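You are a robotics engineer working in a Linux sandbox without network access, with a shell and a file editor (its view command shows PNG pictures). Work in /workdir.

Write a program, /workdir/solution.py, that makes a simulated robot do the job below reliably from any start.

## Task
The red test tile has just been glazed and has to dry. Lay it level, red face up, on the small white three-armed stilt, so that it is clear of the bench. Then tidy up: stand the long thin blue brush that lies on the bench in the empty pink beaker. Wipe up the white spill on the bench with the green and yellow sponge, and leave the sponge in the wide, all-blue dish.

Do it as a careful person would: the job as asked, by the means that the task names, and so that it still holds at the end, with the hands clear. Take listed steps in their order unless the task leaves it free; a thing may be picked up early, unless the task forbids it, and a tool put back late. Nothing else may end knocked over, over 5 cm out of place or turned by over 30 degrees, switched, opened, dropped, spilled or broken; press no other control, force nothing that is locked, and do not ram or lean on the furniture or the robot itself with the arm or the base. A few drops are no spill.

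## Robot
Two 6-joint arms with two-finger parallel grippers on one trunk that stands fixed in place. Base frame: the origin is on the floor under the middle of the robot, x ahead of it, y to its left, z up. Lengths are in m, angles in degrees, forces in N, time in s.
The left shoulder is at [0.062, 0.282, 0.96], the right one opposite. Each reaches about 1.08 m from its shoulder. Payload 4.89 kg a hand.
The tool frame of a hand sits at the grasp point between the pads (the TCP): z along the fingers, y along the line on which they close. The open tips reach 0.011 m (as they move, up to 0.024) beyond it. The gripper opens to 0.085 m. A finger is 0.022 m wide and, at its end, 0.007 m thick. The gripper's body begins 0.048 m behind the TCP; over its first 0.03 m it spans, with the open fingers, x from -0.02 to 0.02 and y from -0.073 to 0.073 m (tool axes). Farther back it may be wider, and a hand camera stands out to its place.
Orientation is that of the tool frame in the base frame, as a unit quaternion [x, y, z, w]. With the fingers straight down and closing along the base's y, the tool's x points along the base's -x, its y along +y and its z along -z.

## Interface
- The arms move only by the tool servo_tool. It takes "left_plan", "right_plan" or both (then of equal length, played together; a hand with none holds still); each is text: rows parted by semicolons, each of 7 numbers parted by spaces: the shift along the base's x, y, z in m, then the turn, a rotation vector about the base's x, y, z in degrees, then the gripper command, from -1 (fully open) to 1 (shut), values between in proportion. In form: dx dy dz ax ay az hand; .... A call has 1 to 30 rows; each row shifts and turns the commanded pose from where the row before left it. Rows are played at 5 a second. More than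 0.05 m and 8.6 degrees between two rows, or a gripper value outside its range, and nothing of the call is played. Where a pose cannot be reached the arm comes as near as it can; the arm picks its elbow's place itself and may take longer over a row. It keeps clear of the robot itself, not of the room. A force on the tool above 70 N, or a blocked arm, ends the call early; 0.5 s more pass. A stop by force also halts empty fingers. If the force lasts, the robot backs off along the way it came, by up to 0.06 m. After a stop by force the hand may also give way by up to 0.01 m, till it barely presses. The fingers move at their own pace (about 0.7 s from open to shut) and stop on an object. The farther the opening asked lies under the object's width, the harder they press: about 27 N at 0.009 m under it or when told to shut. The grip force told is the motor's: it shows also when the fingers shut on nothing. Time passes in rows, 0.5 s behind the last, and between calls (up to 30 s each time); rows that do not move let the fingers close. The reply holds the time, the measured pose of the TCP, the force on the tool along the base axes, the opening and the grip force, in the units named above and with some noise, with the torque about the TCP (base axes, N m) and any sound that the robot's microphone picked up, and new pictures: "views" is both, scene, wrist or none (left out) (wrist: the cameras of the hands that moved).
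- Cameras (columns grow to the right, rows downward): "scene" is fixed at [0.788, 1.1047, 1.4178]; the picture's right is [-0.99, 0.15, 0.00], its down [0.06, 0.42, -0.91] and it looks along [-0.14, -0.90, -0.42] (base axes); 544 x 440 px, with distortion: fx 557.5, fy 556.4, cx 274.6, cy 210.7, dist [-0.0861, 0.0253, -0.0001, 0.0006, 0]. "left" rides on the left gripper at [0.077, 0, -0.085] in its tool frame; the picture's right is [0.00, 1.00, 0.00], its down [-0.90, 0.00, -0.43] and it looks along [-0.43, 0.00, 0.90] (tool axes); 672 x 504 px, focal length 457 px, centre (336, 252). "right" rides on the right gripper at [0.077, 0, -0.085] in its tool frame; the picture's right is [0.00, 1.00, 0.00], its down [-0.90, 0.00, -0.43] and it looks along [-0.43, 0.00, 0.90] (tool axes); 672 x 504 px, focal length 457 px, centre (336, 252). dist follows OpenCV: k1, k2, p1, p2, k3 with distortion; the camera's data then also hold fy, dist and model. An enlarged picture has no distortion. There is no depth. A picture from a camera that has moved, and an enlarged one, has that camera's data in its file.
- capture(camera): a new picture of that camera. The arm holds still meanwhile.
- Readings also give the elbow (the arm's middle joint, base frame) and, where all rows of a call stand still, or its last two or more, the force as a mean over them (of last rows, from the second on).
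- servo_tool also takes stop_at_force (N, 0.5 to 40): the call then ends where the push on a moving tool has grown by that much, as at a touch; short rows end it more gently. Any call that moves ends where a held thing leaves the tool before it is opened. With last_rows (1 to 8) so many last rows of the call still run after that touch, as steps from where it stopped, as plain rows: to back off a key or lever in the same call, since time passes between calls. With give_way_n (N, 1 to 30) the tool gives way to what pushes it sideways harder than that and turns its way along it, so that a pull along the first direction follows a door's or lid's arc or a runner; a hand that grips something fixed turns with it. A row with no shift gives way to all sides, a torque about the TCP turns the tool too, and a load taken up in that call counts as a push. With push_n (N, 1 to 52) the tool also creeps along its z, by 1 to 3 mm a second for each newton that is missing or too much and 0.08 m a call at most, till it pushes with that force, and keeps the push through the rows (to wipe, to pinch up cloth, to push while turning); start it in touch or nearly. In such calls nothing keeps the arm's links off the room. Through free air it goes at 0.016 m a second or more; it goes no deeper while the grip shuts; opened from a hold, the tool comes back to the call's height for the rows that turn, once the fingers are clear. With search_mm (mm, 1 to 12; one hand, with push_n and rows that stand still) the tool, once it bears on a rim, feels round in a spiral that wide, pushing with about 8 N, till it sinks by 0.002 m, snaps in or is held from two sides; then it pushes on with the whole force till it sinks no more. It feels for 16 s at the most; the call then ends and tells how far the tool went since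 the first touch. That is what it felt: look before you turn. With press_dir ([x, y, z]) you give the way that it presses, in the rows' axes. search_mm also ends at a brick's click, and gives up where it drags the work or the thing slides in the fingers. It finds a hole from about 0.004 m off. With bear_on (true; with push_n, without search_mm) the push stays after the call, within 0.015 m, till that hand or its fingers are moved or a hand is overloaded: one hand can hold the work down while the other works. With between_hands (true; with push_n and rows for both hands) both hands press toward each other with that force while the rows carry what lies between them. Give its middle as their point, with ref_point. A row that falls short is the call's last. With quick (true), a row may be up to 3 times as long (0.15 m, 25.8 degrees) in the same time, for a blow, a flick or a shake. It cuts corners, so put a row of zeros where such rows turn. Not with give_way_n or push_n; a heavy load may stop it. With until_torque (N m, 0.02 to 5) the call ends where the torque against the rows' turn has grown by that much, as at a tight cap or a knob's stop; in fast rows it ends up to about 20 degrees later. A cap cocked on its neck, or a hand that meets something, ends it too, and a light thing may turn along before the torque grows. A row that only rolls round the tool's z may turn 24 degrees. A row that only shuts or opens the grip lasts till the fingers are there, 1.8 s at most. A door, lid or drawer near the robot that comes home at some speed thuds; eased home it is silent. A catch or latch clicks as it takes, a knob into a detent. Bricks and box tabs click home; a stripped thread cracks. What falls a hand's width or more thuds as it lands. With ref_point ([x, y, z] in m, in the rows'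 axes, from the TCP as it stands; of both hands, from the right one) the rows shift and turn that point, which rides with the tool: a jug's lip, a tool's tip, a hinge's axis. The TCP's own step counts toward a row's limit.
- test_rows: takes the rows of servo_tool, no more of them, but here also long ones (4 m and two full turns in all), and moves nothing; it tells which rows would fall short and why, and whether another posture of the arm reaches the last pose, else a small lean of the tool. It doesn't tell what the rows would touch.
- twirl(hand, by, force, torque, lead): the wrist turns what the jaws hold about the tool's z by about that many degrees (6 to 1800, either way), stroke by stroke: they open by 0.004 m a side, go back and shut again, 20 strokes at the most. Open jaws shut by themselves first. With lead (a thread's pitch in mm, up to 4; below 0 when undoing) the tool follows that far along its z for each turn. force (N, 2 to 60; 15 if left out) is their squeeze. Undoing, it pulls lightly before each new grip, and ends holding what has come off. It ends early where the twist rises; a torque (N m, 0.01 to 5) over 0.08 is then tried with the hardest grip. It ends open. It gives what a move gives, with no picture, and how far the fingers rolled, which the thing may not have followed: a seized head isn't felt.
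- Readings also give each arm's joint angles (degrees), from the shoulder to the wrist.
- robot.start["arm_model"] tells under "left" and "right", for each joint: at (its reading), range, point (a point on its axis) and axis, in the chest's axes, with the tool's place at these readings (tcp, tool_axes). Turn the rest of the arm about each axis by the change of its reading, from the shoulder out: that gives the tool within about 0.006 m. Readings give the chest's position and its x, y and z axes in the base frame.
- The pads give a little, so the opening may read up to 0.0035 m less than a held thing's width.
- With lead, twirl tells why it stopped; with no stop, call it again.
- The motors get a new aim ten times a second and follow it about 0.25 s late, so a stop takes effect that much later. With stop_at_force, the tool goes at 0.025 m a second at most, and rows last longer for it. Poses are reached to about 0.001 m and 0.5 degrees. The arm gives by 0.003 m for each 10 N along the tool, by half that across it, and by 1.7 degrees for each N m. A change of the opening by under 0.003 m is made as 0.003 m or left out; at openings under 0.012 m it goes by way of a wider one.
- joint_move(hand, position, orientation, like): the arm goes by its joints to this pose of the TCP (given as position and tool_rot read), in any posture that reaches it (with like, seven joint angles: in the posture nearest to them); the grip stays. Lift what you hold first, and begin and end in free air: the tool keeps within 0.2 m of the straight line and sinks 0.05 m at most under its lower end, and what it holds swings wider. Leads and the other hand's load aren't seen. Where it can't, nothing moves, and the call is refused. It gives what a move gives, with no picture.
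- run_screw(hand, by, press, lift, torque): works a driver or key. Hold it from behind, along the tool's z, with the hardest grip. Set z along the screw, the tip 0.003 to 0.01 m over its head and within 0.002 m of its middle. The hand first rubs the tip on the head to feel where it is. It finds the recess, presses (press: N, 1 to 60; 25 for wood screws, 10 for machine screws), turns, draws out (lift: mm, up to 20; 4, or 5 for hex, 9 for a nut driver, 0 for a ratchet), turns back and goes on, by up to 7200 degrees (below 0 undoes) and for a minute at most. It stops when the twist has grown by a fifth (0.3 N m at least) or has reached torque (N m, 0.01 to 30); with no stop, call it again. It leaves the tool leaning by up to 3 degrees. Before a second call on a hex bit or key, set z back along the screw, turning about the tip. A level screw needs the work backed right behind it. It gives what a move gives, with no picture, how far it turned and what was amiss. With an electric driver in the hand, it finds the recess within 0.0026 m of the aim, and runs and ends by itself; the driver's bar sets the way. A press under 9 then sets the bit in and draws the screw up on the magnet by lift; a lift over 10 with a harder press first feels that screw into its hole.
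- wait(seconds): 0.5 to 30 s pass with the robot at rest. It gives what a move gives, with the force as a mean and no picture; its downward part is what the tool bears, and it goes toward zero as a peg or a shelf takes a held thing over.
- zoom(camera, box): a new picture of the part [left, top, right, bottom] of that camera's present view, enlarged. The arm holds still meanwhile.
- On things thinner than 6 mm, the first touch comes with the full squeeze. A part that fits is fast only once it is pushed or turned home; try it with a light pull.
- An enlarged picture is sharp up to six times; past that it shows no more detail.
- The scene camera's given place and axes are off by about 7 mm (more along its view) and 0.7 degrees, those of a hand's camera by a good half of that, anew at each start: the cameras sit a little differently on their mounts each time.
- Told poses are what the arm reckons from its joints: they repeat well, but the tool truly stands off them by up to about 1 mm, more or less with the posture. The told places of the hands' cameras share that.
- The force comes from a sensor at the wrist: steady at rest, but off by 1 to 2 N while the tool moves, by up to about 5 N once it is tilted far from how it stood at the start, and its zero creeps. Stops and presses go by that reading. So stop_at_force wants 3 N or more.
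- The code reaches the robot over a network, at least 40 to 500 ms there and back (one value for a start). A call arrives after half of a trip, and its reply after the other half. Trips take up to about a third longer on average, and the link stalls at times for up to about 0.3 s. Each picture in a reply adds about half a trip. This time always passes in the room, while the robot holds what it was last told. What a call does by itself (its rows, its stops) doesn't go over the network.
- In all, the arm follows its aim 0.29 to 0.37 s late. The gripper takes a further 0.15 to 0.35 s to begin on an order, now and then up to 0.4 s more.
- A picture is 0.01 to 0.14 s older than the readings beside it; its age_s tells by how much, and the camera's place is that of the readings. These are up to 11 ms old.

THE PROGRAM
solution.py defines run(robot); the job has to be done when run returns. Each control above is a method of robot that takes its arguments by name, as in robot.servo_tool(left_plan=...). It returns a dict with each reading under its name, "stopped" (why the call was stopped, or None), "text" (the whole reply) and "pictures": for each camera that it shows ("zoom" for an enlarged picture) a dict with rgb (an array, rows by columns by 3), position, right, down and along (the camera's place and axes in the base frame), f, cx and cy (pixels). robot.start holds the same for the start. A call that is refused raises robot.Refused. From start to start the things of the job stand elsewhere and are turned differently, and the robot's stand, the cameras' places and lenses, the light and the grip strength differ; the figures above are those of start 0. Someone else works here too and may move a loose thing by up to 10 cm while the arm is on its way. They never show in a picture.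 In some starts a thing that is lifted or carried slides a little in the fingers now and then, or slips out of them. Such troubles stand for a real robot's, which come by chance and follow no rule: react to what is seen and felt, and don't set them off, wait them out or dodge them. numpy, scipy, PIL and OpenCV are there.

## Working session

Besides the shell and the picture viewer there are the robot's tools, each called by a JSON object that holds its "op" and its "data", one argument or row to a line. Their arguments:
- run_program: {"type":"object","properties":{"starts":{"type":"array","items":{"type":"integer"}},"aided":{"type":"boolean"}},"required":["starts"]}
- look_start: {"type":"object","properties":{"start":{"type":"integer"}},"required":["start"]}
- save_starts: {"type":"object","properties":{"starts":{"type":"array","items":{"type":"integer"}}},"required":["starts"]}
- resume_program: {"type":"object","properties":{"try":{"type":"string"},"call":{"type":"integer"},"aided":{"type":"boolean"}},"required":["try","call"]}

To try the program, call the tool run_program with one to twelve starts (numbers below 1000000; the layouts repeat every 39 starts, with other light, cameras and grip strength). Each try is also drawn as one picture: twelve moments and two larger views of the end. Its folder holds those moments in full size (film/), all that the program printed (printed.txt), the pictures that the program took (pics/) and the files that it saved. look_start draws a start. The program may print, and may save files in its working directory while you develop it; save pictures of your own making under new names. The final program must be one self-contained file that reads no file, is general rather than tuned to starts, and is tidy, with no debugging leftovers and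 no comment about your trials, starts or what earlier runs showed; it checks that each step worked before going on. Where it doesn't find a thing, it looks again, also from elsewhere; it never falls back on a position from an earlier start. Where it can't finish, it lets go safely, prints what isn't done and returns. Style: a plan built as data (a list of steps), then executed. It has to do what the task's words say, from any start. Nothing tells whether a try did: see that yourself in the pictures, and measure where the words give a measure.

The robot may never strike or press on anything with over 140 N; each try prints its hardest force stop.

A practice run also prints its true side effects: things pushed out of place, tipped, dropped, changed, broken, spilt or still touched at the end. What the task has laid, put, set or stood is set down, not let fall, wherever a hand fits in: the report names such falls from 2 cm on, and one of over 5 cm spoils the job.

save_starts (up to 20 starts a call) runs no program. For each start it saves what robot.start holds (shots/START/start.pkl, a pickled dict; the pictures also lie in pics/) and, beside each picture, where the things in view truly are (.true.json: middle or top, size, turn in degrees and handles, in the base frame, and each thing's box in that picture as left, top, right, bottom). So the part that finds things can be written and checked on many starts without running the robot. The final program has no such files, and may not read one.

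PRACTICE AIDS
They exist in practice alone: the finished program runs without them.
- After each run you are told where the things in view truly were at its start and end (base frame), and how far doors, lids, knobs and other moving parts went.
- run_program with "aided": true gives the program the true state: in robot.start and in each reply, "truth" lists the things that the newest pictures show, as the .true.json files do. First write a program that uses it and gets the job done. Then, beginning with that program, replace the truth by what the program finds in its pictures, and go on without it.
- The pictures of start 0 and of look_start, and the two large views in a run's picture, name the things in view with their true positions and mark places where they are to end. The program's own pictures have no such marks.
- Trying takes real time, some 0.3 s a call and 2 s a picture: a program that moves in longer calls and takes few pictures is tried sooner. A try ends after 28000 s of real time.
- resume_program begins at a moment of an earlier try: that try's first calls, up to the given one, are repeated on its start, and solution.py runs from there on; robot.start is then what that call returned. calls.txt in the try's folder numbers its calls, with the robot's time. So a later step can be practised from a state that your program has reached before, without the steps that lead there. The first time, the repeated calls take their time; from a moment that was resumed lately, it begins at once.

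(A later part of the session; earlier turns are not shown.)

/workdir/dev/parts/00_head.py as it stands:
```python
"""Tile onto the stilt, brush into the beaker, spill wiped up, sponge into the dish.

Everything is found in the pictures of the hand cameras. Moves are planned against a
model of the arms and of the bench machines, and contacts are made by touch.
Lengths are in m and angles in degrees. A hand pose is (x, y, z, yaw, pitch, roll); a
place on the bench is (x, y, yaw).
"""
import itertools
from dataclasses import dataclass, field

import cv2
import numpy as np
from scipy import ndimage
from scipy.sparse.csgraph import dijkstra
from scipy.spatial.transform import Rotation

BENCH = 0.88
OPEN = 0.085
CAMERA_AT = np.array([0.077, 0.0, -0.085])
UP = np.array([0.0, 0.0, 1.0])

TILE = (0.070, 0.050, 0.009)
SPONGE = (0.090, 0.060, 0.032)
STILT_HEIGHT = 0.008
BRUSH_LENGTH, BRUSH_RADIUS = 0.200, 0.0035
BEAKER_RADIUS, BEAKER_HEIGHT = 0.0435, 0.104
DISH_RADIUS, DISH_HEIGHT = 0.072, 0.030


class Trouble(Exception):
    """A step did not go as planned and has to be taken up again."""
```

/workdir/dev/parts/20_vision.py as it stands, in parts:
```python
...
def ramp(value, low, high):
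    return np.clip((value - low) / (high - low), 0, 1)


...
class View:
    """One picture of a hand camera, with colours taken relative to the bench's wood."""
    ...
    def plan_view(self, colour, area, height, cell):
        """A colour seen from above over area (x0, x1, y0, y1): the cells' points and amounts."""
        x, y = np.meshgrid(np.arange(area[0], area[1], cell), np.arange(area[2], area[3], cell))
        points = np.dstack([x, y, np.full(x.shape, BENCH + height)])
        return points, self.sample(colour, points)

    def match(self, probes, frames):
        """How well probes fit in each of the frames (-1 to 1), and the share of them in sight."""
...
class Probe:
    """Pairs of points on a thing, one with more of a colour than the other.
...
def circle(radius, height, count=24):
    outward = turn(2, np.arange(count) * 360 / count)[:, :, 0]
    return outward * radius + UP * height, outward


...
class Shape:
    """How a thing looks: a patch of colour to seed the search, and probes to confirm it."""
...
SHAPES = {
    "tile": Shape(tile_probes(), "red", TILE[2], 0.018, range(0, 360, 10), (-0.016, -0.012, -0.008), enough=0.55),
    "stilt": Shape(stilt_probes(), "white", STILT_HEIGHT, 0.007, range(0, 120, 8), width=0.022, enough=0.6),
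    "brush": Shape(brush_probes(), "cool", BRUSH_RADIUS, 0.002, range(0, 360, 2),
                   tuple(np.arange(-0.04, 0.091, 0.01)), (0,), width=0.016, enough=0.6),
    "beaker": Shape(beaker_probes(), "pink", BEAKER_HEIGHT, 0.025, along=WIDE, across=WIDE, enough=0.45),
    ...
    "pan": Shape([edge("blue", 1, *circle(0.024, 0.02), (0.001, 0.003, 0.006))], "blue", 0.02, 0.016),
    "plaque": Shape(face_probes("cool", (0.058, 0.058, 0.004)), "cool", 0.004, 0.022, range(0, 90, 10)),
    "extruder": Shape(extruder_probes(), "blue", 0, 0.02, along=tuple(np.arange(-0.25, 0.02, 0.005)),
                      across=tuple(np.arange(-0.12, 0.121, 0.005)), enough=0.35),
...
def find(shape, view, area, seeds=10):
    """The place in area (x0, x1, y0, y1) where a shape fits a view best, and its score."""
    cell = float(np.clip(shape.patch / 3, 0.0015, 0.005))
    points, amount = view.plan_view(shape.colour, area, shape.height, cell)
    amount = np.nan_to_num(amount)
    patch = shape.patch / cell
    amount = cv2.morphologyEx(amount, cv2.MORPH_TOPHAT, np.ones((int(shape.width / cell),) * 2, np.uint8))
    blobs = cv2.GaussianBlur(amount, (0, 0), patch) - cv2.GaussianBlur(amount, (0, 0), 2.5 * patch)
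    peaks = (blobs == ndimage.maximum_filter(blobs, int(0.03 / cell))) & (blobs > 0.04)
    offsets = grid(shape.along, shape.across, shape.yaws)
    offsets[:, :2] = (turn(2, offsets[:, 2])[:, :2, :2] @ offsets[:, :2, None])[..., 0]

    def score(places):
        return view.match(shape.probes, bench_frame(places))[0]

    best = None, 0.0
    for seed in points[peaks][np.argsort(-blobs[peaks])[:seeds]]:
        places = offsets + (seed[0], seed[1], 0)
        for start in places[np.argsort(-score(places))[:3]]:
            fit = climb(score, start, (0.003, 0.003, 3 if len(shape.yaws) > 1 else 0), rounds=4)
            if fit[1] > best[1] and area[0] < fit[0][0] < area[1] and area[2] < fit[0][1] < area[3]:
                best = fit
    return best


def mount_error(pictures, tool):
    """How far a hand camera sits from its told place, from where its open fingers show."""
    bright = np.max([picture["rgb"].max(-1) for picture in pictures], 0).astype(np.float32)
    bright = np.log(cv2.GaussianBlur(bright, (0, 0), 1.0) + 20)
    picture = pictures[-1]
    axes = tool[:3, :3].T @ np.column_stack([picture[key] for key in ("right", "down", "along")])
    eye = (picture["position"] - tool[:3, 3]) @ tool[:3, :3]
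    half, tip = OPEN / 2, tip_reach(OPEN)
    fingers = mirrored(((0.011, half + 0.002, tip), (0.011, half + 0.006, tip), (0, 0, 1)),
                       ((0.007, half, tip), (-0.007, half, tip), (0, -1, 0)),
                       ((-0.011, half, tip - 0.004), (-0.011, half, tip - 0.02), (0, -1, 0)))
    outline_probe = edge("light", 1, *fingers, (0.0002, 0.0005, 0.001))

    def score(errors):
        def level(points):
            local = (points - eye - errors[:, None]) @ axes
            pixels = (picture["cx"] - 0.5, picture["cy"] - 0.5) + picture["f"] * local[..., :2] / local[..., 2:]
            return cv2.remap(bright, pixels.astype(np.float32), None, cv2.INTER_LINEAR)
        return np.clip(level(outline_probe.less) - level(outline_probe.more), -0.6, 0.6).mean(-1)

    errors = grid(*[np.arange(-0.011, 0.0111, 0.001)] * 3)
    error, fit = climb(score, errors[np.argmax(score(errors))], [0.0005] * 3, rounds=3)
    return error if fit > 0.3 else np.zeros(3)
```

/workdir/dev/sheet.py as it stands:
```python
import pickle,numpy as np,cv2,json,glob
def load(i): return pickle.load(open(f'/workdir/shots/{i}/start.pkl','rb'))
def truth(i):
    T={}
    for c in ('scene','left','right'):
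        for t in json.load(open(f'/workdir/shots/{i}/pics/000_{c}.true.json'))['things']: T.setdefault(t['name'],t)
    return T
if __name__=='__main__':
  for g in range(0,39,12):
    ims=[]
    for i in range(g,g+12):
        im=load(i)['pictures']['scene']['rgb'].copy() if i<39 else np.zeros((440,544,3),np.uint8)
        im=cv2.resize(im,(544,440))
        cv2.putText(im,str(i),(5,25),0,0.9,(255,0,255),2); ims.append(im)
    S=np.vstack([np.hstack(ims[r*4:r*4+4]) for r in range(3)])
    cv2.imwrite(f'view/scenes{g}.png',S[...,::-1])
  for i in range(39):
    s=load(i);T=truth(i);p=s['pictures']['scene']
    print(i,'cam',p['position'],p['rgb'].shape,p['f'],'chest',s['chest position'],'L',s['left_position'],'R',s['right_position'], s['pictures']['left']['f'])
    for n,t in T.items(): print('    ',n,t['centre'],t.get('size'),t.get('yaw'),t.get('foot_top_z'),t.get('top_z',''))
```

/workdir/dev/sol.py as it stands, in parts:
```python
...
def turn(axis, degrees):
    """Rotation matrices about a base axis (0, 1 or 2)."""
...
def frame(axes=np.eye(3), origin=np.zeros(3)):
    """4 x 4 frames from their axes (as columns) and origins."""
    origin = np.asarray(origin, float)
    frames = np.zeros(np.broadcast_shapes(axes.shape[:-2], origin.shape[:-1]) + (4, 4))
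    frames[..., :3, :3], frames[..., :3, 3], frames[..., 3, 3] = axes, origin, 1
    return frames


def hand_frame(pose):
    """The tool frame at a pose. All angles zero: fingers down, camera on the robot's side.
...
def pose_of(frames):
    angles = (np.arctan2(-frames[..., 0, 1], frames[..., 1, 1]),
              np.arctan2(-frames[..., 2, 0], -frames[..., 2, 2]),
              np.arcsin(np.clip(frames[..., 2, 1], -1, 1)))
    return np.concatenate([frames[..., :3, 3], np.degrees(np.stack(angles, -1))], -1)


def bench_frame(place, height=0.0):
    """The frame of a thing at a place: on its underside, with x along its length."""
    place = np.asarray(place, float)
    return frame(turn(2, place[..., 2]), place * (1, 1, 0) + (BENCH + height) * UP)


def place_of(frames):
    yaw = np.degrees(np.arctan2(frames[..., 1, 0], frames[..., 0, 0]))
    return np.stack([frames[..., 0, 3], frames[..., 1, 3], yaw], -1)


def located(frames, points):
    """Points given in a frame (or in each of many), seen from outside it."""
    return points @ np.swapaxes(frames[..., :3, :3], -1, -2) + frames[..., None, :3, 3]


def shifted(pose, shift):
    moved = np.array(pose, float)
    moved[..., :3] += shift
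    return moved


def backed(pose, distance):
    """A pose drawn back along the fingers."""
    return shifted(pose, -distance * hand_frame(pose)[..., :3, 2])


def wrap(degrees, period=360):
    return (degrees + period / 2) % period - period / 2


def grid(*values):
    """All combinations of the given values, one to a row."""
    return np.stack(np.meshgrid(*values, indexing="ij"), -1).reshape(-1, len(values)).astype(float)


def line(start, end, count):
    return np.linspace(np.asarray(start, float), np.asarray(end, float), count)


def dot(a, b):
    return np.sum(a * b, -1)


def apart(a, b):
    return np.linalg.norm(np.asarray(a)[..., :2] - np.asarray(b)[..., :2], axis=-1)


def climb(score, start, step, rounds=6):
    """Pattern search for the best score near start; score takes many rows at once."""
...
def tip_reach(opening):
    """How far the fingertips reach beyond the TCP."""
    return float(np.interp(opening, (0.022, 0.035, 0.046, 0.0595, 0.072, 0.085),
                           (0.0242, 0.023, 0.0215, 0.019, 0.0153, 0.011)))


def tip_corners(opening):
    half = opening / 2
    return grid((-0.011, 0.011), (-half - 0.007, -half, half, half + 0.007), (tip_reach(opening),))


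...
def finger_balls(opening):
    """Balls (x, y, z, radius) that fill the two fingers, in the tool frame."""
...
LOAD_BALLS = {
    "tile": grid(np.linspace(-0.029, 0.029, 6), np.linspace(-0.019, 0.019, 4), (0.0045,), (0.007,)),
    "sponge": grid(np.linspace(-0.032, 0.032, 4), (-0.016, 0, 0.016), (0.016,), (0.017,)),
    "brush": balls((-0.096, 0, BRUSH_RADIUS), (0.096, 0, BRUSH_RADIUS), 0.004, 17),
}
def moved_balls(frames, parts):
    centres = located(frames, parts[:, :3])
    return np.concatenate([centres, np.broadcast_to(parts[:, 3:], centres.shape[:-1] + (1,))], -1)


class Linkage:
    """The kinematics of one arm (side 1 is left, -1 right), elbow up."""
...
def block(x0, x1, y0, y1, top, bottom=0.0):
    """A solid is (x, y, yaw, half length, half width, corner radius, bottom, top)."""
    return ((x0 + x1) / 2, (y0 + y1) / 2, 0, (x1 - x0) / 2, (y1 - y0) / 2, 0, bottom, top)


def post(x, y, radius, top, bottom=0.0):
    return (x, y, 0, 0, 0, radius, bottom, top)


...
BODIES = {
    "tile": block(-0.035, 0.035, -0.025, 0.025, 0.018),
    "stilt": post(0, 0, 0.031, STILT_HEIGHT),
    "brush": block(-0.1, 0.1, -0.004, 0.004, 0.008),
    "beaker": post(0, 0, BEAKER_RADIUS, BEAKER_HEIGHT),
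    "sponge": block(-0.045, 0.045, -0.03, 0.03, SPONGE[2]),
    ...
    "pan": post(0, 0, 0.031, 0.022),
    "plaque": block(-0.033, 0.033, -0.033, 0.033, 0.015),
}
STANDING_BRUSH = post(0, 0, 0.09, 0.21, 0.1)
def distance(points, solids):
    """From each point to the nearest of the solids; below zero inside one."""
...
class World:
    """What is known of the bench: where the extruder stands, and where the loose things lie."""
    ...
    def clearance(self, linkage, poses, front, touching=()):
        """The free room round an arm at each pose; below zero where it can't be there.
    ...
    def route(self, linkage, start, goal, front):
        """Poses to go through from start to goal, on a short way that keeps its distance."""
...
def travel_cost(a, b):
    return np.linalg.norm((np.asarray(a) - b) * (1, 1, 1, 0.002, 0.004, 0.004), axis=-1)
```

View /workdir/view/spill.png

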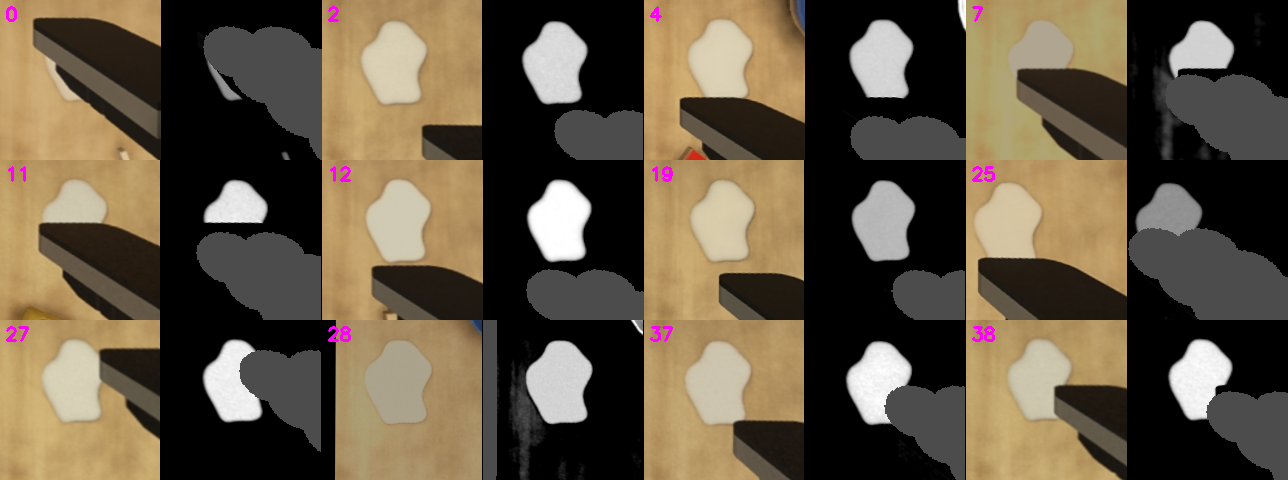

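```bash
cd /workdir/dev/parts; python3 - <<'E'
s=open('20_vision.py').read()
s=s.replace('''    "extruder": Shape(''','''    "spill": Shape([Probe("white", 1, circle(0.036, 0)[0], circle(0.068, 0)[0]),
                    Probe("white", 1, circle(0.028, 0)[0], circle(0.06, 0)[0])], "white", 0, 0.03, enough=0.4),
    "extruder": Shape(''')
s=s.replace('''"cool", 0.004, 0.022, range(0, 90, 10)),''','''"cool", 0.004, 0.022, range(0, 90, 10), enough=0.45),''')
a=s.index('    def score(places):\n        return view.match'); b=s.index('def mount_error')
s=s[:a]+'''    best = None, 0.0
    for seed in points[peaks][np.argsort(-blobs[peaks])[:seeds]]:
        places = offsets + (seed[0], seed[1], 0)
        for start in places[np.argsort(-view.match(shape.probes, bench_frame(places))[0])[:3]]:
            fit = refit(shape, view, start)
            if fit[1] > best[1] and area[0] < fit[0][0] < area[1] and area[2] < fit[0][1] < area[3]:
                best = fit
    return best


def refit(shape, view, place):
    """The best place for a shape close to the given one, and its score."""
    return climb(lambda places: view.match(shape.probes, bench_frame(places))[0],
                 place, (0.004, 0.004, 4 if len(shape.yaws) > 1 else 0), rounds=5)


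def fit_in_space(shape, views, guess, pivot, steps):
    """The best frame for a shape near a guess, and its score.

    steps tells along and about which of the pivot frame's axes the shape is free to move.
    """
    def frames(moves):
        axes = Rotation.from_rotvec(moves[..., 3:], degrees=True).as_matrix()
        return pivot @ frame(axes, moves[..., :3]) @ np.linalg.inv(pivot) @ guess

    move, score = climb(lambda moves: np.mean([view.match(shape.probes, frames(moves))[0] for view in views], 0),
                        np.zeros(6), steps, rounds=5)
    return frames(move), score


'''+s[b:]
open('20_vision.py','w').write(s)
s=open('30_world.py').read()
s=s.replace('''    "plaque": block(''','''    "spill": post(0, 0, 0.055, 0.0005),
    "plaque": block(''')
open('30_world.py','w').write(s)
s=open('00_head.py').read()
s=s.replace('''UP = np''','''CAMERA_AXES = np.array([(0.0, 1.0, 0.0), (-0.903, 0.0, -0.429), (-0.429, 0.0, 0.903)]).T
UP = np''')
s=s.replace("BEAKER_RADIUS, BEAKER_HEIGHT = 0.0435, 0.104","BEAKER_RADIUS, BEAKER_HEIGHT, BEAKER_FLOOR = 0.0435, 0.104, 0.008")
s=s.replace("DISH_RADIUS, DISH_HEIGHT = 0.072, 0.030","DISH_RADIUS, DISH_HEIGHT, DISH_FLOOR = 0.072, 0.030, 0.005")
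open('00_head.py','w').write(s)
E
cat > 40_arm.py <<'E'
# ---------------------------------------------------------------- moving an arm

@dataclass
class Load:
    """A held thing: its frame in the tool's, and the opening read when it was gripped."""
    name: str
    frame: np.ndarray
    width: float


class Arm:
    def __init__(self, robot, name):
        self.robot, self.name = robot, name
        self.linkage = Linkage(1 if name == "left" else -1)
        self.opening, self.load, self.mount_error = OPEN, None, np.zeros(3)
        self.read(robot.start)

    def read(self, reply):
        """Take in a reply's readings; gives why the call was stopped, if it was."""
        axes = Rotation.from_quat(reply[f"{self.name}_tool_rot"]).as_matrix()
        self.frame = frame(axes, reply[f"{self.name}_position"])
        self.pose = self.linkage.poses(self.frame)
        self.width = reply[f"{self.name}_grip_width"]
        self.squeeze = reply[f"{self.name}_finger_force"]
        self.force = np.array(reply[f"{self.name}_contact_force"])
        return reply["stopped"]

    @property
    def front(self):
        return front_balls(self.width, self.load)

    def play(self, poses, **options):
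        frames = hand_frame(np.vstack([self.pose, poses]))
        turns = Rotation.from_matrix(frames[1:, :3, :3] @ np.swapaxes(frames[:-1, :3, :3], 1, 2))
        rows = np.column_stack([np.diff(frames[:, :3, 3], axis=0), turns.as_rotvec(degrees=True),
                                np.full(len(poses), 1 - 2 * self.opening / OPEN)])
        plan = ";".join(" ".join(f"{value:.5f}" for value in row) for row in rows)
        return self.read(self.robot.servo_tool(**{f"{self.name}_plan": plan}, **options))

    def glide(self, goal, stride, **options):
        """Go straight to a pose by so much a row; gives why the arm stopped, if it did."""
        for _ in range(20):
            way = np.abs(goal - self.pose)
            count = int(max(np.linalg.norm(way[:3]) / stride, way[3:].sum() / min(250 * stride, 8))) + 1
            stopped = self.play(line(self.pose, goal, count + 1)[1:31], **options)
            if stopped or count <= 30:
                return stopped
        return "it makes no headway"

    def move(self, goal, stride=None, **options):
        stopped = self.glide(goal, stride or (0.022 if self.load else 0.04), **options)
        if stopped or travel_cost(self.pose, goal) > 0.015:
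            raise Trouble(f"the {self.name} hand did not get to its pose ({stopped or 'it fell short'})")

    def touch(self, goal, force=4, stride=0.0015):
        """Creep toward a pose till the hand meets something; tells whether it did."""
        stopped = self.glide(goal, stride, stop_at_force=force)
        if stopped and "force" not in stopped:
            raise Trouble(f"the {self.name} hand was stopped ({stopped})")
        return bool(stopped)

    def set_opening(self, opening):
        if opening != self.opening:
            self.opening = opening
            self.play([self.pose] * 3)

    def picture(self):
        self.read(self.robot.wait(seconds=0.5))
        return self.robot.capture(camera=self.name)["pictures"][self.name]

    def view(self, picture=None, of_load=False):
        in_the_way = finger_balls(self.width) if of_load else self.front
        picture = picture or self.picture()
        return View(picture, self.frame, self.mount_error, in_the_way)


def front_balls(opening, load=None):
    """Balls that fill the fingers and what they hold, in the tool frame."""
    carried = [moved_balls(load.frame, LOAD_BALLS[load.name])] if load else []
    return np.vstack([finger_balls(opening), *carried])


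E
cat > 50_choose.py <<'E'
# ---------------------------------------------------------------- choosing grips and viewpoints

@dataclass
class Handling:
    """How a thing is gripped: the openings before, on and asked of it, and the tips' height."""
    approach: float
    width: float
    asked: float
    top: float
    tip_height: float
    yaws: tuple
    pitches: tuple
    along: tuple = (0,)
    rolls: tuple = (0,)
    cost: float = 0.0


TILE_PITCHES = (0, -10, 10, -20, 20, -30, 30)
HANDLINGS = {
    "tile": [Handling(0.070, TILE[1], 0, TILE[2], 0.0012, (0, 180), TILE_PITCHES),
             Handling(OPEN, TILE[0], 0, TILE[2], 0.0012, (90, 270), TILE_PITCHES, cost=0.006)],
    "brush": [Handling(0.026, 0.007, 0, 0.007, 0.0006, (0, 180), TILE_PITCHES, (0.036, 0.026), (0, -7, 7)),
              Handling(0.026, 0.007, 0, 0.007, 0.0006, (0, 180), TILE_PITCHES, (0, -0.03, -0.06), cost=0.01)],
    "sponge": [Handling(0.078, 0.046, 0.040, SPONGE[2], 0.010, (0, 180), tuple(range(-40, 41, 10)), (0, -0.01, 0.01))],
}


@dataclass
class Grip:
    """A tool frame in the frame of the thing that it grips."""
    handling: Handling
    frame: np.ndarray
    cost: float

    @property
    def standoff(self):
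        """How far the hand is drawn back when its tips are just clear of the thing."""
        return (self.handling.top - self.handling.tip_height + 0.016) / -self.frame[2, 2]


def grips_on(name):
    """The ways to grip a thing, with the pads' bearing part where it is meant to be."""
    grips = []
    for handling in HANDLINGS[name]:
        pad = grid(np.linspace(-0.011, 0.011, 12), (0,), tip_reach(handling.width) - np.linspace(0, 0.035, 36))
        for yaw, pitch, roll, along in grid(handling.yaws, handling.pitches, handling.rolls, handling.along):
            tool = hand_frame((0, 0, 0, yaw, pitch, roll))
            tool[2, 3] = handling.tip_height - located(tool, tip_corners(handling.width))[:, 2].min()
            points = located(tool, pad)
            tool[:2, 3] = (along, 0) - points[points[:, 2] < handling.top, :2].mean(0)
            cost = (handling.cost + 0.001 * abs(roll) + 0.3 * abs(along - handling.along[0])
                    + 0.0001 * abs(pitch) + 0.008 * (pitch / max(handling.pitches)) ** 2)
            grips.append(Grip(handling, tool, cost))
    return grips


@dataclass
class Goal:
    """The frames at which a thing may be put down, what it meets there, and the drop to them."""
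    frames: np.ndarray
    base: str
    hover: float


YAWS = np.arange(-180, 180, 15)
LEAST_ROOM, AMPLE_ROOM = 0.005, 0.025


def goal_at(base, place):
    """Where the thing that belongs on or in base has to get, given the base's place."""
    places = grid(place[:1], place[1:2], YAWS)
    if base == "beaker":
        lean = frame(turn(1, -70), (-0.014, 0, 0.002)) @ frame(turn(0, (0, -25, 25)))
        standing = lean @ frame(origin=(BRUSH_LENGTH / 2, 0, -BRUSH_RADIUS))
        return Goal((bench_frame(places, BEAKER_FLOOR)[:, None] @ standing).reshape(-1, 4, 4), base, 0.125)
    height, hover = {"stilt": (STILT_HEIGHT, 0.015), "dish": (DISH_FLOOR, 0.04)}.get(base, (0, 0.02))
    return Goal(bench_frame(places, height), base, hover)


def room_to_grip(world, arm, name, grip):
    """The pose for a grip, and the free room on the way in to it."""
    pose = arm.linkage.poses(bench_frame(world.places[name]) @ grip.frame)
    way = line(pose, backed(pose, grip.standoff + 0.06), 5)
    front = finger_balls(grip.handling.approach)
    return pose, world.clearance(arm.linkage, way, front, (name, "bench", "spill")).min()


def room_to_put(world, arm, load, goal):
    """The poses that put a load at a goal's frames, and the free room on the way down to each."""
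    poses = arm.linkage.poses(goal.frames @ np.linalg.inv(load.frame))
    ways = np.stack([shifted(poses, share * goal.hover * UP) for share in (0, 0.5, 1)] + [backed(poses, 0.05)], 1)
    front = np.vstack([front_balls(load.width, load), finger_balls(load.width + 0.025)])
    return poses, world.clearance(arm.linkage, ways, front, (load.name, goal.base, "bench", "spill")).min(1)


def best_grip(world, arms, name, goals):
    """The arm and grip with the most room, both where the thing lies and at all its goals."""
    options = [(room_to_grip(world, arm, name, grip), arm, grip) for arm in arms for grip in grips_on(name)]
    options = [(min(room, AMPLE_ROOM), grip.cost + 0.004 * travel_cost(pose, arm.pose), arm, grip)
               for (pose, room), arm, grip in options if room > LEAST_ROOM]
    best, best_merit = None, -np.inf
    for room, cost, arm, grip in sorted(options, key=lambda option: option[1] - option[0]):
        if room - cost <= best_merit:
            break
        load = Load(name, np.linalg.inv(grip.frame), grip.handling.width)
        room = min([room] + [room_to_put(world, arm, load, goal)[1].max() for goal in goals])
        if room > LEAST_ROOM and room - cost > best_merit:
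            best, best_merit = (arm, grip), room - cost
    return best


def best_drag(world, arms, name):
    """An arm and the poses between which its shut fingers draw a thing out into the open."""
    place, top = world.places[name], world.bodies[name][-1]
    shifts = grid(np.arange(-0.28, -0.03, 0.04), np.arange(-0.2, 0.21, 0.04), (0,))
    lying = moved_balls(bench_frame(place), LOAD_BALLS[name])
    swept = lying[:, :3] + np.linspace(0.1, 1, 10)[:, None, None, None] * shifts[:, None]
    gaps = (distance(swept, world.solids((name, "bench"))) - lying[:, 3]).min(-1)
    merits = np.minimum(gaps[-1], 0.06) + 2 * np.minimum(gaps.min(0), 0.02) - 0.1 * apart(place + shifts, (0.6, -0.1))
    tools = hand_frame(grid((0,), (0,), (0,), YAWS, (20, 35, 45, 55), (0,)))
    tips = located(tools, tip_corners(0))
    tools[:, :3, 3] = (*(place[:2] - tips.mean(1)[:, :2]).T, BENCH + top - tips[..., 2].min(1)) * np.ones((3, 1)) @ np.eye(len(tools)) if False else 0
E
python3 - <<'E'
s=open('50_choose.py').read()
a=s.index("    tools[:, :3, 3] = (*(place")
s=s[:a]+'''    tools[:, :2, 3] = place[:2] - tips.mean(1)[:, :2]
    tools[:, 2, 3] = BENCH + top - tips[..., 2].min(1)
    for pick in np.argsort(-merits):
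        if gaps[:, pick].min() < min(0.002, gaps[0].max() - 0.002):
            continue
        options = []
        for arm in arms:
            poses = arm.linkage.poses(tools)
            ways = np.stack([shifted(poses, 0.025 * UP)] + [shifted(poses, share * shifts[pick])
                                                            for share in np.linspace(0, 1, 8)], 1)
            room = world.clearance(arm.linkage, ways, finger_balls(0), (name,)).min(1)
            merit = np.minimum(room, AMPLE_ROOM) - 0.004 * travel_cost(poses, arm.pose) - 0.0001 * poses[:, 4]
            options += [(merit[i], arm, poses[i]) for i in np.flatnonzero(room > LEAST_ROOM)]
        if options:
            _, arm, pose = max(options, key=lambda option: option[0])
            return arm, pose, shifted(pose, shifts[pick])
    raise Trouble(f"the {name} is out of reach")


def open_place(world, near, without):
    """A place on the bench near a point that is well clear of everything."""
    x0, x1, y0, y1 = world.area
    places = grid(np.arange(x0 + 0.13, x1, 0.02), np.arange(y0, y1, 0.02), (0,))
    gaps = distance(places + BENCH * UP, world.solids((without, "bench")))
    return places[np.argmax(np.minimum(gaps, 0.13) - 0.15 * apart(places, near))]


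def best_viewpoint(world, arm, points, reach, subject=None, near=None, attitudes=None, unlike=()):
    """The pose from which an arm's camera sees points best from about reach away, and its merit.

    The pose keeps close to near, if given, and looks from another side than the eyes in unlike.
    """
    if attitudes is None:
        attitudes = grid(YAWS[::2], (-25, -10, 5, 20, 35), (0,))
    aims = grid((7, 15, 24), (0, -14, 14) if arm.load else (0,), reach * np.array([1, 1.25, 1.6]))
    targets = CAMERA_AT + (turn(1, -aims[:, 0]) @ turn(0, aims[:, 1]))[..., 2] * aims[:, 2:]
    axes = hand_frame(np.pad(attitudes, ((0, 0), (3, 0))))[:, None, :3, :3]
    frames = frame(axes, points.mean(0) - (axes @ targets[..., None])[..., 0]).reshape(-1, 4, 4)
    poses = arm.linkage.poses(frames)
    room = world.clearance(arm.linkage, poses, arm.front)
    if room.max() < 0.015:
        return None, -np.inf
    frames, poses, room = (values[room >= 0.015] for values in (frames, poses, room))
    rays = located(np.linalg.inv(frames), points) - CAMERA_AT
    right, down, along = np.moveaxis(rays @ CAMERA_AXES, -1, 0)
    seen = (np.abs(right) < 0.68 * along) & (np.abs(down) < 0.5 * along)
    front = arm.front[:, :3] - CAMERA_AT
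    passing = dot(front, front) - (rays @ front.T) ** 2 / dot(rays, rays)[..., None]
    seen &= (passing > (1.2 * arm.front[:, 3]) ** 2).all(-1)
    eyes = located(frames, CAMERA_AT[None])
    solids = world.solids((subject, "bench", "spill"))
    seen &= np.all([distance(points + share * (eyes - points), solids) > 0.003
                    for share in (0.05, 0.12, 0.2, 0.3, 0.4, 0.5, 0.6, 0.75)], 0)
    sights = eyes[:, 0] - points.mean(0)
    lengths = np.linalg.norm(sights, axis=1)
    merit = (seen.mean(1) + 4 * np.minimum(room, 0.05) - 0.25 * lengths / reach + 0.6 * sights[:, 2] / lengths
             - (0.15 * travel_cost(poses, arm.pose) if near is None else 0.6 * travel_cost(poses, near)))
    for eye in unlike:
        earlier = (eye - points.mean(0)) / np.linalg.norm(eye - points.mean(0))
        merit -= 0.5 * ramp(sights @ earlier / lengths, 0.75, 1)
    return poses[np.argmax(merit)], merit.max()


def wiping_way(world, arm, stain, overshoot):
    """Poses that take the held sponge to and fro over the stained points, and their free room."""
    options = []
    for yaw in YAWS:
        turned = bench_frame((*stain.mean(0)[:2], yaw))
        local = located(np.linalg.inv(turned), stain)[:, :2]
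        inset = np.array(SPONGE[:2]) / 2 - (overshoot, 0.03 + overshoot / 2)
        low, high = local.min(0) + inset, local.max(0) - inset
        low, high = np.minimum(low, (low + high) / 2), np.maximum(high, (low + high) / 2)
        lanes = np.linspace(low[0], high[0], int((high[0] - low[0]) / 0.03) + 2)
        corners = [(x, y, 0) for x in lanes for y in (low[1], high[1], low[1])]
        poses = arm.linkage.poses(turned @ frame(origin=corners) @ np.linalg.inv(arm.load.frame))
        way = np.vstack([line(a, b, 4) for a, b in zip(poses, poses[1:])])
        room = world.clearance(arm.linkage, way, arm.front, ("bench", "spill")).min()
        options.append((min(room, 0.04) - 0.02 * travel_cost(poses[0], arm.pose), poses, room))
    return max(options, key=lambda option: option[0])[1:]


'''
open('50_choose.py','w').write(s)
E
cat > 60_worker.py <<'E'
# ---------------------------------------------------------------- the work

JOB_THINGS = ("tile", "stilt", "brush", "beaker", "sponge", "dish", "spill")
BYSTANDERS = ("pan", "plaque")


class Worker:
    def __init__(self, robot):
        self.robot, self.world = robot, World()
        self.arms = self.left, self.right = Arm(robot, "left"), Arm(robot, "right")
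        self.settled = set()
        self.stain = None

    # ---- getting about

    def park(self, arm):
        self.go(arm, np.array([0.38, 0.47 * arm.linkage.side, 1.25, 0, 0, 0]))

    def go(self, arm, pose):
        if travel_cost(arm.pose, pose) > 0.002:
            for via in self.world.route(arm.linkage, arm.pose, pose, arm.front):
                arm.move(via)

    def travel(self, arm, pose):
        """Take one hand to a pose, with the other out of its way."""
        self.park(self.right if arm is self.left else self.left)
        self.go(arm, pose)

    # ---- looking

    def get_bearings(self):
        """Calibrate the hand cameras and find the extruder, which tells where all fittings are."""
        for arm, y in ((self.left, 0.14), (self.right, -0.14)):
            pictures = [self.robot.start["pictures"][arm.name]]
            self.travel(arm, np.array([0.48, y, 1.24, 0, 0, 0]))
            arm.mount_error = mount_error(pictures + [arm.picture()], arm.frame)
        shape, area = SHAPES["extruder"], (0.5, 1.3, -0.5, 0.2)
        for arm, y, yaw in ((self.right, -0.13, 0), (self.right, -0.3, 15), (self.left, 0.05, -15)):
            self.travel(arm, np.array([0.5, y, 1.22, yaw, 15, 0]))
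            place, score = find(shape, arm.view(), area, seeds=4)
            if score > shape.enough:
                break
        else:
            raise Trouble("the bench's machines are not to be seen")
        for _ in range(2):
            self.travel(self.right, np.array([min(place[0] - 0.24, self.right.pose[0] + 0.16), place[1], 1.14, 0, 15, 0]))
            closer, score = find(shape, self.right.view(), around(place, 0.3), seeds=4)
            place = closer if score > shape.enough else place
        self.world.anchor = place

    def spot(self, view, name, area=None):
        """Note where a thing is if it shows in a view; tells whether it does."""
        shape, known = SHAPES[name], self.world.places.get(name)
        place, score = find(shape, view, self.world.area if area is None else area)
        seen = score > shape.enough
        if known is not None:
            near, fit = refit(shape, view, known)
            share = view.match(shape.probes, bench_frame(near))[1]
            if fit > shape.enough * max(share, 0.55) and not (seen and score > fit):
                place, seen = near, True
        if seen:
            self.world.places[name] = place
        return seen

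    def free_viewpoint(self, points, reach, **options):
        """Take the arm that can see points best to where it does."""
        options = [(*best_viewpoint(self.world, arm, points, reach, **options), arm) for arm in self.arms]
        pose, merit, arm = max(options, key=lambda option: option[1] - (0.3 if option[2].load else 0))
        if pose is None:
            raise Trouble("no hand can get a view")
        self.travel(arm, pose)
        return arm

    def survey(self, wanted, everywhere=False):
        """Look over the bench patch by patch, and then again from elsewhere, till all wanted is found."""
        x0, x1, y0, y1 = self.world.area
        patches = grid(np.linspace(x0, x1, 5)[1::2], np.linspace(y0, y1, 9)[1::2], (BENCH,))
        last_seen = [self.world.places.pop(name) for name in wanted if name in self.world.places]
        order = apart(patches, last_seen[0]) if last_seen else patches[:, 1] + 0.1 * patches[:, 0]
        eyes = [[] for _ in patches]
        for index in np.tile(np.argsort(order), 3):
            if all(name in self.world.places for name in wanted) and not (everywhere and not all(eyes)):
                return
            points = patches[index] + grid(np.linspace(-0.14, 0.14, 5), np.linspace(-0.14, 0.14, 5), (0.01,))
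            points = points[distance(points, self.world.solids(BODIES)) > 0.005]
            view = self.free_viewpoint(points, 0.42, unlike=eyes[index]).view()
            eyes[index].append(view.eye)
            for name in (*wanted, *BYSTANDERS):
                if name not in self.world.places:
                    self.spot(view, name)
        missing = [name for name in wanted if name not in self.world.places]
        if missing:
            raise Trouble(f"the {' and the '.join(missing)} can't be found")

    def look_over(self):
        self.get_bearings()
        self.survey(JOB_THINGS, everywhere=True)

    def check_place(self, arm, name):
        """Look at a thing again; tells how far from its noted place it is. If it is gone, seek it."""
        before, view = self.world.places[name], arm.view()
        area = around(before, 0.22)
        for other in set(self.world.places) - self.settled - {name, "spill"}:
            if apart(self.world.places[other], before) < 0.2:
                self.spot(view, other, area)
        if not self.spot(view, name, area):
            print(f"The {name} is not where it was; looking for it.")
            self.survey([name])
            return np.inf
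        return float(apart(self.world.places[name], before))

    # ---- taking hold

    def hold(self, name, bases):
        """The arm that holds a thing in such a way that it can take it to each of the bases."""
        for _ in range(8):
            for arm in self.arms:
                if arm.load and arm.load.name == name:
                    return arm
            self.survey([thing for thing in (name, *bases) if thing not in self.world.places])
            choice = best_grip(self.world, self.arms, name, [goal_at(base, self.world.places[base]) for base in bases])
            if choice:
                self.pick(name, *choice)
            else:
                self.bring_closer(name)
        raise Trouble(f"no good grip on the {name} was found")

    def bring_closer(self, name):
        """Get a thing to an open place that both arms reach: lifted there, or else drawn out."""
        goal = goal_at("bench", open_place(self.world, (0.6, 0.0), name))
        goal.frames = goal.frames[np.abs(wrap(YAWS - 20, 180)) < 25]
        choice = best_grip(self.world, self.arms, name, [goal])
        if not choice:
            self.drag(name)
        elif self.pick(name, *choice):
            self.lower(choice[0], goal)

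    def drag(self, name):
        if name != "sponge":
            raise Trouble(f"the {name} is out of reach")
        self.check_place(self.free_viewpoint(outline_of(name, self.world.places[name]), 0.25, subject=name), name)
        arm, start, end = best_drag(self.world, self.arms, name)
        arm.set_opening(0)
        self.travel(arm, shifted(start, 0.025 * UP))
        met = arm.touch(shifted(start, -0.018 * UP), stride=0.003)
        if met:
            arm.move(shifted(end, (arm.pose[2] - end[2] - 0.001) * UP), stride=0.008)
            self.world.places[name] = self.world.places[name] + (end - start)[:3]
        arm.move(shifted(arm.pose, 0.035 * UP))
        arm.set_opening(OPEN)
        self.check_place(self.free_viewpoint(outline_of(name, self.world.places[name]), 0.25, subject=name), name)

    def pick(self, name, arm, grip):
        """Grip a thing and lift it; False if it turns out to lie elsewhere, so the grip has to be chosen anew."""
        handling = grip.handling
        pose, room = room_to_grip(self.world, arm, name, grip)
        for distance_back, opening in ((grip.standoff + 0.06, OPEN), (grip.standoff, handling.approach)):
            self.travel(arm, backed(pose, distance_back))
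            arm.set_opening(handling.approach)
            moved = self.check_place(arm, name)
            pose, room = room_to_grip(self.world, arm, name, grip)
            if moved > 0.015 or room < LEAST_ROOM - 0.002:
                return False
        arm.move(backed(pose, grip.standoff))
        tips = located(hand_frame(pose), tip_corners(handling.approach))[:, 2].min() - BENCH
        stop = pose if tips > 0.008 else shifted(pose, (0.004 - tips) * UP)
        if arm.touch(stop, stride=0.004):
            arm.move(backed(arm.pose, 0.04))
            raise Trouble(f"the fingers met something on their way to the {name}")
        if stop is not pose and arm.touch(shifted(pose, -(tips + 0.003) * UP), stride=0.001):
            pose[2] = np.clip(arm.pose[2] + tips, pose[2] - 0.0015, pose[2] + 0.002)
        arm.move(pose, stride=0.003)
        arm.set_opening(handling.asked)
        arm.load = Load(name, np.linalg.inv(arm.frame) @ bench_frame(self.world.places.pop(name)), arm.width)
        if abs(arm.width - handling.width) > (0.012 if handling.asked else 0.0045):
            raise Trouble(f"the fingers missed the {name}")
        arm.move(shifted(arm.pose, 0.025 * UP), stride=0.005)
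        self.check_load(arm)
        return True

    def check_load(self, arm):
        """Make sure that the load is still held, and see how it sits in the fingers now."""
        load, view = arm.load, arm.view(of_load=True)
        shape, held = SHAPES[load.name], arm.frame @ load.frame
        pads = arm.frame @ frame(origin=(0, 0, tip_reach(arm.width) - 0.004))
        seen, score = fit_in_space(shape, [view], held, pads, (0.002, 0, 0.002, 0, 3, 0))
        before, share = view.match(shape.probes, held[None])
        print("load", load.name, arm.width, arm.squeeze, before, share, score, pose_of(np.linalg.inv(pads) @ seen @ np.linalg.inv(held) @ pads @ hand_frame(np.zeros(6))).round(4))
        if arm.width < load.width - 0.003:
            raise Trouble(f"the {load.name} has slipped out")

    # ---- putting down

    def pose_for(self, arm, goal):
        poses, room = room_to_put(self.world, arm, arm.load, goal)
        if room.max() < LEAST_ROOM - 0.002:
            raise Trouble(f"the {arm.load.name} can't be put down as it is held")
        return poses[np.argmax(np.minimum(room, AMPLE_ROOM) - 0.02 * travel_cost(poses, arm.pose))]

    def inspect(self, arm, base, near):
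        """Look at a base past the load, from close to the pose that it will be approached from."""
        attitudes = near[3:] + grid((0, -20, 20), (0, -15, 15, -30, 30) if base == "beaker" else (0,), (0,))
        points = outline_of(base, self.world.places[base])
        pose, _ = best_viewpoint(self.world, arm, points, 0.2, subject=base, near=near, attitudes=attitudes)
        if pose is None:
            raise Trouble(f"the {base} can't be seen past the {arm.load.name}")
        self.travel(arm, pose)
        return self.check_place(arm, base)

    def put(self, name, base):
        arm = self.hold(name, [base])
        for _ in range(4):
            goal = goal_at(base, self.world.places[base])
            if self.inspect(arm, base, shifted(self.pose_for(arm, goal), goal.hover * UP)) < 0.02:
                self.lower(arm, goal_at(base, self.world.places[base]))
                self.settled.add(name)
                return
        raise Trouble(f"the {base} is not seen in the same place twice")

    def lower(self, arm, goal):
        """Set the load down by touch, let go and draw back."""
        name = arm.load.name
        self.travel(arm, shifted(self.pose_for(arm, goal), goal.hover * UP))
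        self.check_load(arm)
        pose = self.pose_for(arm, goal)
        arm.move(shifted(pose, goal.hover * UP))
        blocked = arm.touch(shifted(pose, 0.009 * UP), stride=0.005)
        met = blocked or arm.touch(shifted(pose, -0.004 * UP), force=3, stride=0.001)
        print("lower", name, blocked, met, arm.pose[2] - pose[2], arm.force)
        if blocked or (not met and goal.base == "stilt"):
            arm.move(shifted(pose, goal.hover * UP), stride=0.01)
            raise Trouble(f"the {name} did not come down on the {goal.base} as it should")
        self.release(arm)

    def release(self, arm):
        name, place = arm.load.name, place_of(arm.frame @ arm.load.frame)
        arm.set_opening(min(max(arm.width + 0.022, 0.075 if name == "sponge" else 0), OPEN))
        arm.load, self.world.places[name] = None, place
        arm.move(backed(arm.pose, 0.05), stride=0.008)
        arm.set_opening(OPEN)

    # ---- wiping

    def stain_in(self, view):
        """The points of the spill that are still white."""
        points, white = view.plan_view("white", around(self.world.places["spill"], 0.09), 0, 0.002)
        white = ndimage.binary_opening(np.nan_to_num(white) > 0.4, np.ones((2, 2)))
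        return points[white & (distance(points, self.world.solids(("spill", "bench"))) > 0.008)]

    def see_stain(self):
        points = outline_of("spill", self.world.places["spill"])
        return self.stain_in(self.free_viewpoint(points, 0.28, subject="spill").view())

    def wipe(self):
        stain = self.see_stain()
        for _ in range(4):
            print("stain", len(stain))
            if len(stain) < 8:
                return
            arm = self.hold("sponge", ["spill", "dish"])
            for overshoot in (0.02, 0.01, 0.0):
                way, room = wiping_way(self.world, arm, stain, overshoot)
                if room > LEAST_ROOM:
                    break
            else:
                raise Trouble("there is no room to wipe")
            self.travel(arm, shifted(way[0], 0.02 * UP))
            self.check_load(arm)
            if not arm.touch(shifted(way[0], -0.006 * UP), force=6):
                print("the sponge does not bear on the bench")
            sunk = arm.pose[2] - way[0, 2]
            print("wipe", sunk, arm.force)
            for pose in way[1:]:
                arm.move(shifted(pose, sunk * UP), stride=0.012)
                print(arm.force, arm.width, arm.squeeze)
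            arm.move(shifted(arm.pose, 0.03 * UP), stride=0.008)
            stain = self.see_stain()
        raise Trouble("the spill does not come off")

    def put_brush(self):
        self.put("brush", "beaker")
        self.world.places["brush"], self.world.bodies["brush"] = self.world.places["beaker"], STANDING_BRUSH


def around(place, reach):
    return np.repeat(place[:2], 2) + reach * np.array([-1, 1, -1, 1])


def outline_of(name, place):
    """Some points of a thing that a camera has to see to find it."""
    points = np.vstack([probe.less for probe in SHAPES[name].probes])
    return located(bench_frame(place), points[np.linspace(0, len(points) - 1, 17).astype(int)])


def run(robot):
    worker = Worker(robot)
    worker.look_over()
    worker.put("tile", "stilt")
    worker.put_brush()
    worker.wipe()
    worker.put("sponge", "dish")
    for arm in worker.arms:
        worker.park(arm)
E
cat > ../debug.py <<'E'


# ---- development wrapper
import pickle as _pickle, time as _time, traceback as _tb, builtins as _b
_LOG = open("log.txt", "w")
_REC = []
def print(*a, **k):
    _b.print(f"[{len(_REC)}]", *a, file=_LOG, flush=True)
class _Spy:
    def __init__(s, r): s.r, s.start, s.Refused = r, r.start, r.Refused
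    def __getattr__(s, n):
        f = getattr(s.r, n)
        def g(**k):
            rep = f(**k)
            import sys
            fr, st = sys._getframe(1), []
            while fr and fr.f_code.co_name != 'run':
                st.append(fr.f_code.co_name); fr = fr.f_back
            w = _W[0] if _W else None
            info = dict(stack=st[::-1])
            if w and n == 'capture':
                a = w.left if k['camera'] == 'left' else w.right
                info.update(frame=a.frame, err=a.mount_error, width=a.width, load=a.load and (a.load.name, a.load.frame.copy()), places=dict(w.world.places), anchor=w.world.anchor)
            rr = {kk: v for kk, v in rep.items() if kk not in ('text', 'pictures')}
            if n == 'capture':
                p = dict(rep['pictures'][k['camera']]); p['rgb'] = cv2.imencode('.png', p['rgb'])[1]; rr['picture'] = p
            _REC.append((n, k, rr, info))
            if rep.get('stopped') and 'as was asked' not in rep['stopped']: print('STOPPED', rep['stopped'], st[::-1])
            if 'sound' in rep.get('text', ''): print('SOUND', [l for l in rep['text'].split('\n') if 'sound' in l])
            return rep
        return g
_W = []
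_init = Worker.__init__
def _init2(self, robot): _init(self, robot); _W[:] = [self]
Worker.__init__ = _init2
_run = run
def run(robot):
    t = _time.time(); c = _time.process_time()
    try:
        _run(_Spy(robot))
    except Exception:
        print(_tb.format_exc()); _b.print(_tb.format_exc().splitlines()[-1])
    finally:
        print('calls', len(_REC), 'pics', sum(r[0] == 'capture' for r in _REC), 'real %.0f cpu %.0f' % (_time.time() - t, _time.process_time() - c), 'clock', [r[2].get('clock') for r in _REC if 'clock' in r[2]][-1:])
        _pickle.dump(_REC, open('rec.pkl', 'wb'))
E
cat > ../build.sh <<'E'
cd /workdir; cat dev/parts/*.py > dev/sol.py; cat dev/sol.py dev/debug.py > solution.py
E
cd ..; sh build.sh
cat > tplan.py <<'E'
from sol import *
from sheet import load,truth
from tplace import *
import time,sys
class R:
    def __init__(s,i): s.start=load(i)
def setup(i):
    w=Worker(R(i)); T=truth(i); off=OFF[i]
    w.world.anchor=np.array([.69+off[0],-.18+off[1],0])
    for n in N:
        if N[n] in T: w.world.places[n]=tplace(n,T[N[n]])
    w.world.places['spill']=w.world.anchor+(-.21,-.02,0)
    for a in w.arms: a.pose=np.array([0.38, 0.47 * a.linkage.side, 1.25, 0, 0, 0])
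    return w
if __name__=='__main__':
  for i in (map(int,sys.argv[1:]) if sys.argv[1:] else range(39)):
    w=setup(i); W=w.world; out=f'{i:2d}'; t=time.time()
    for n,bases in (('tile',['stilt']),('brush',['beaker']),('sponge',['spill','dish'])):
        G=[goal_at(b,W.places[b]) for b in bases]
        c=best_grip(W,w.arms,n,G)
        if c:
            a,g=c; p,r=room_to_grip(W,a,n,g); L=Load(n,np.linalg.inv(g.frame),g.handling.width)
            out+=f' | {n[:3]} {a.name[0]} p{p[4]:.0f} r{p[5]:.0f} w{g.handling.width*1000:.0f} {r*1000:.0f}/'+'/'.join('%.0f'%(1000*room_to_put(W,a,L,x)[1].max()) for x in G)
            if n=='brush': out+=' x%.0f y%.0f'%(g.frame[0,3]*1000,pose_of(g.frame)[3])
        else:
            goal=goal_at("bench", open_place(W,(0.6,0.0),n)); c=best_grip(W,w.arms,n,[goal])
            if c: out+=f' | {n[:3]} RELAY {c[0].name[0]} {room_to_grip(W,c[0],n,c[1])[1]*1000:.0f}'
            elif n=='sponge':
                try: a,s,e=best_drag(W,w.arms,n); out+=f' | DRAG {a.name[0]} p{s[4]:.0f} {(e-s)[:2].round(2)}'
                except Trouble as e: out+=' | NODRAG'
            else: out+=f' | {n} NONE'
        W.places[n]=W.places[bases[-1]]
        if n=='brush': W.bodies['brush']=STANDING_BRUSH
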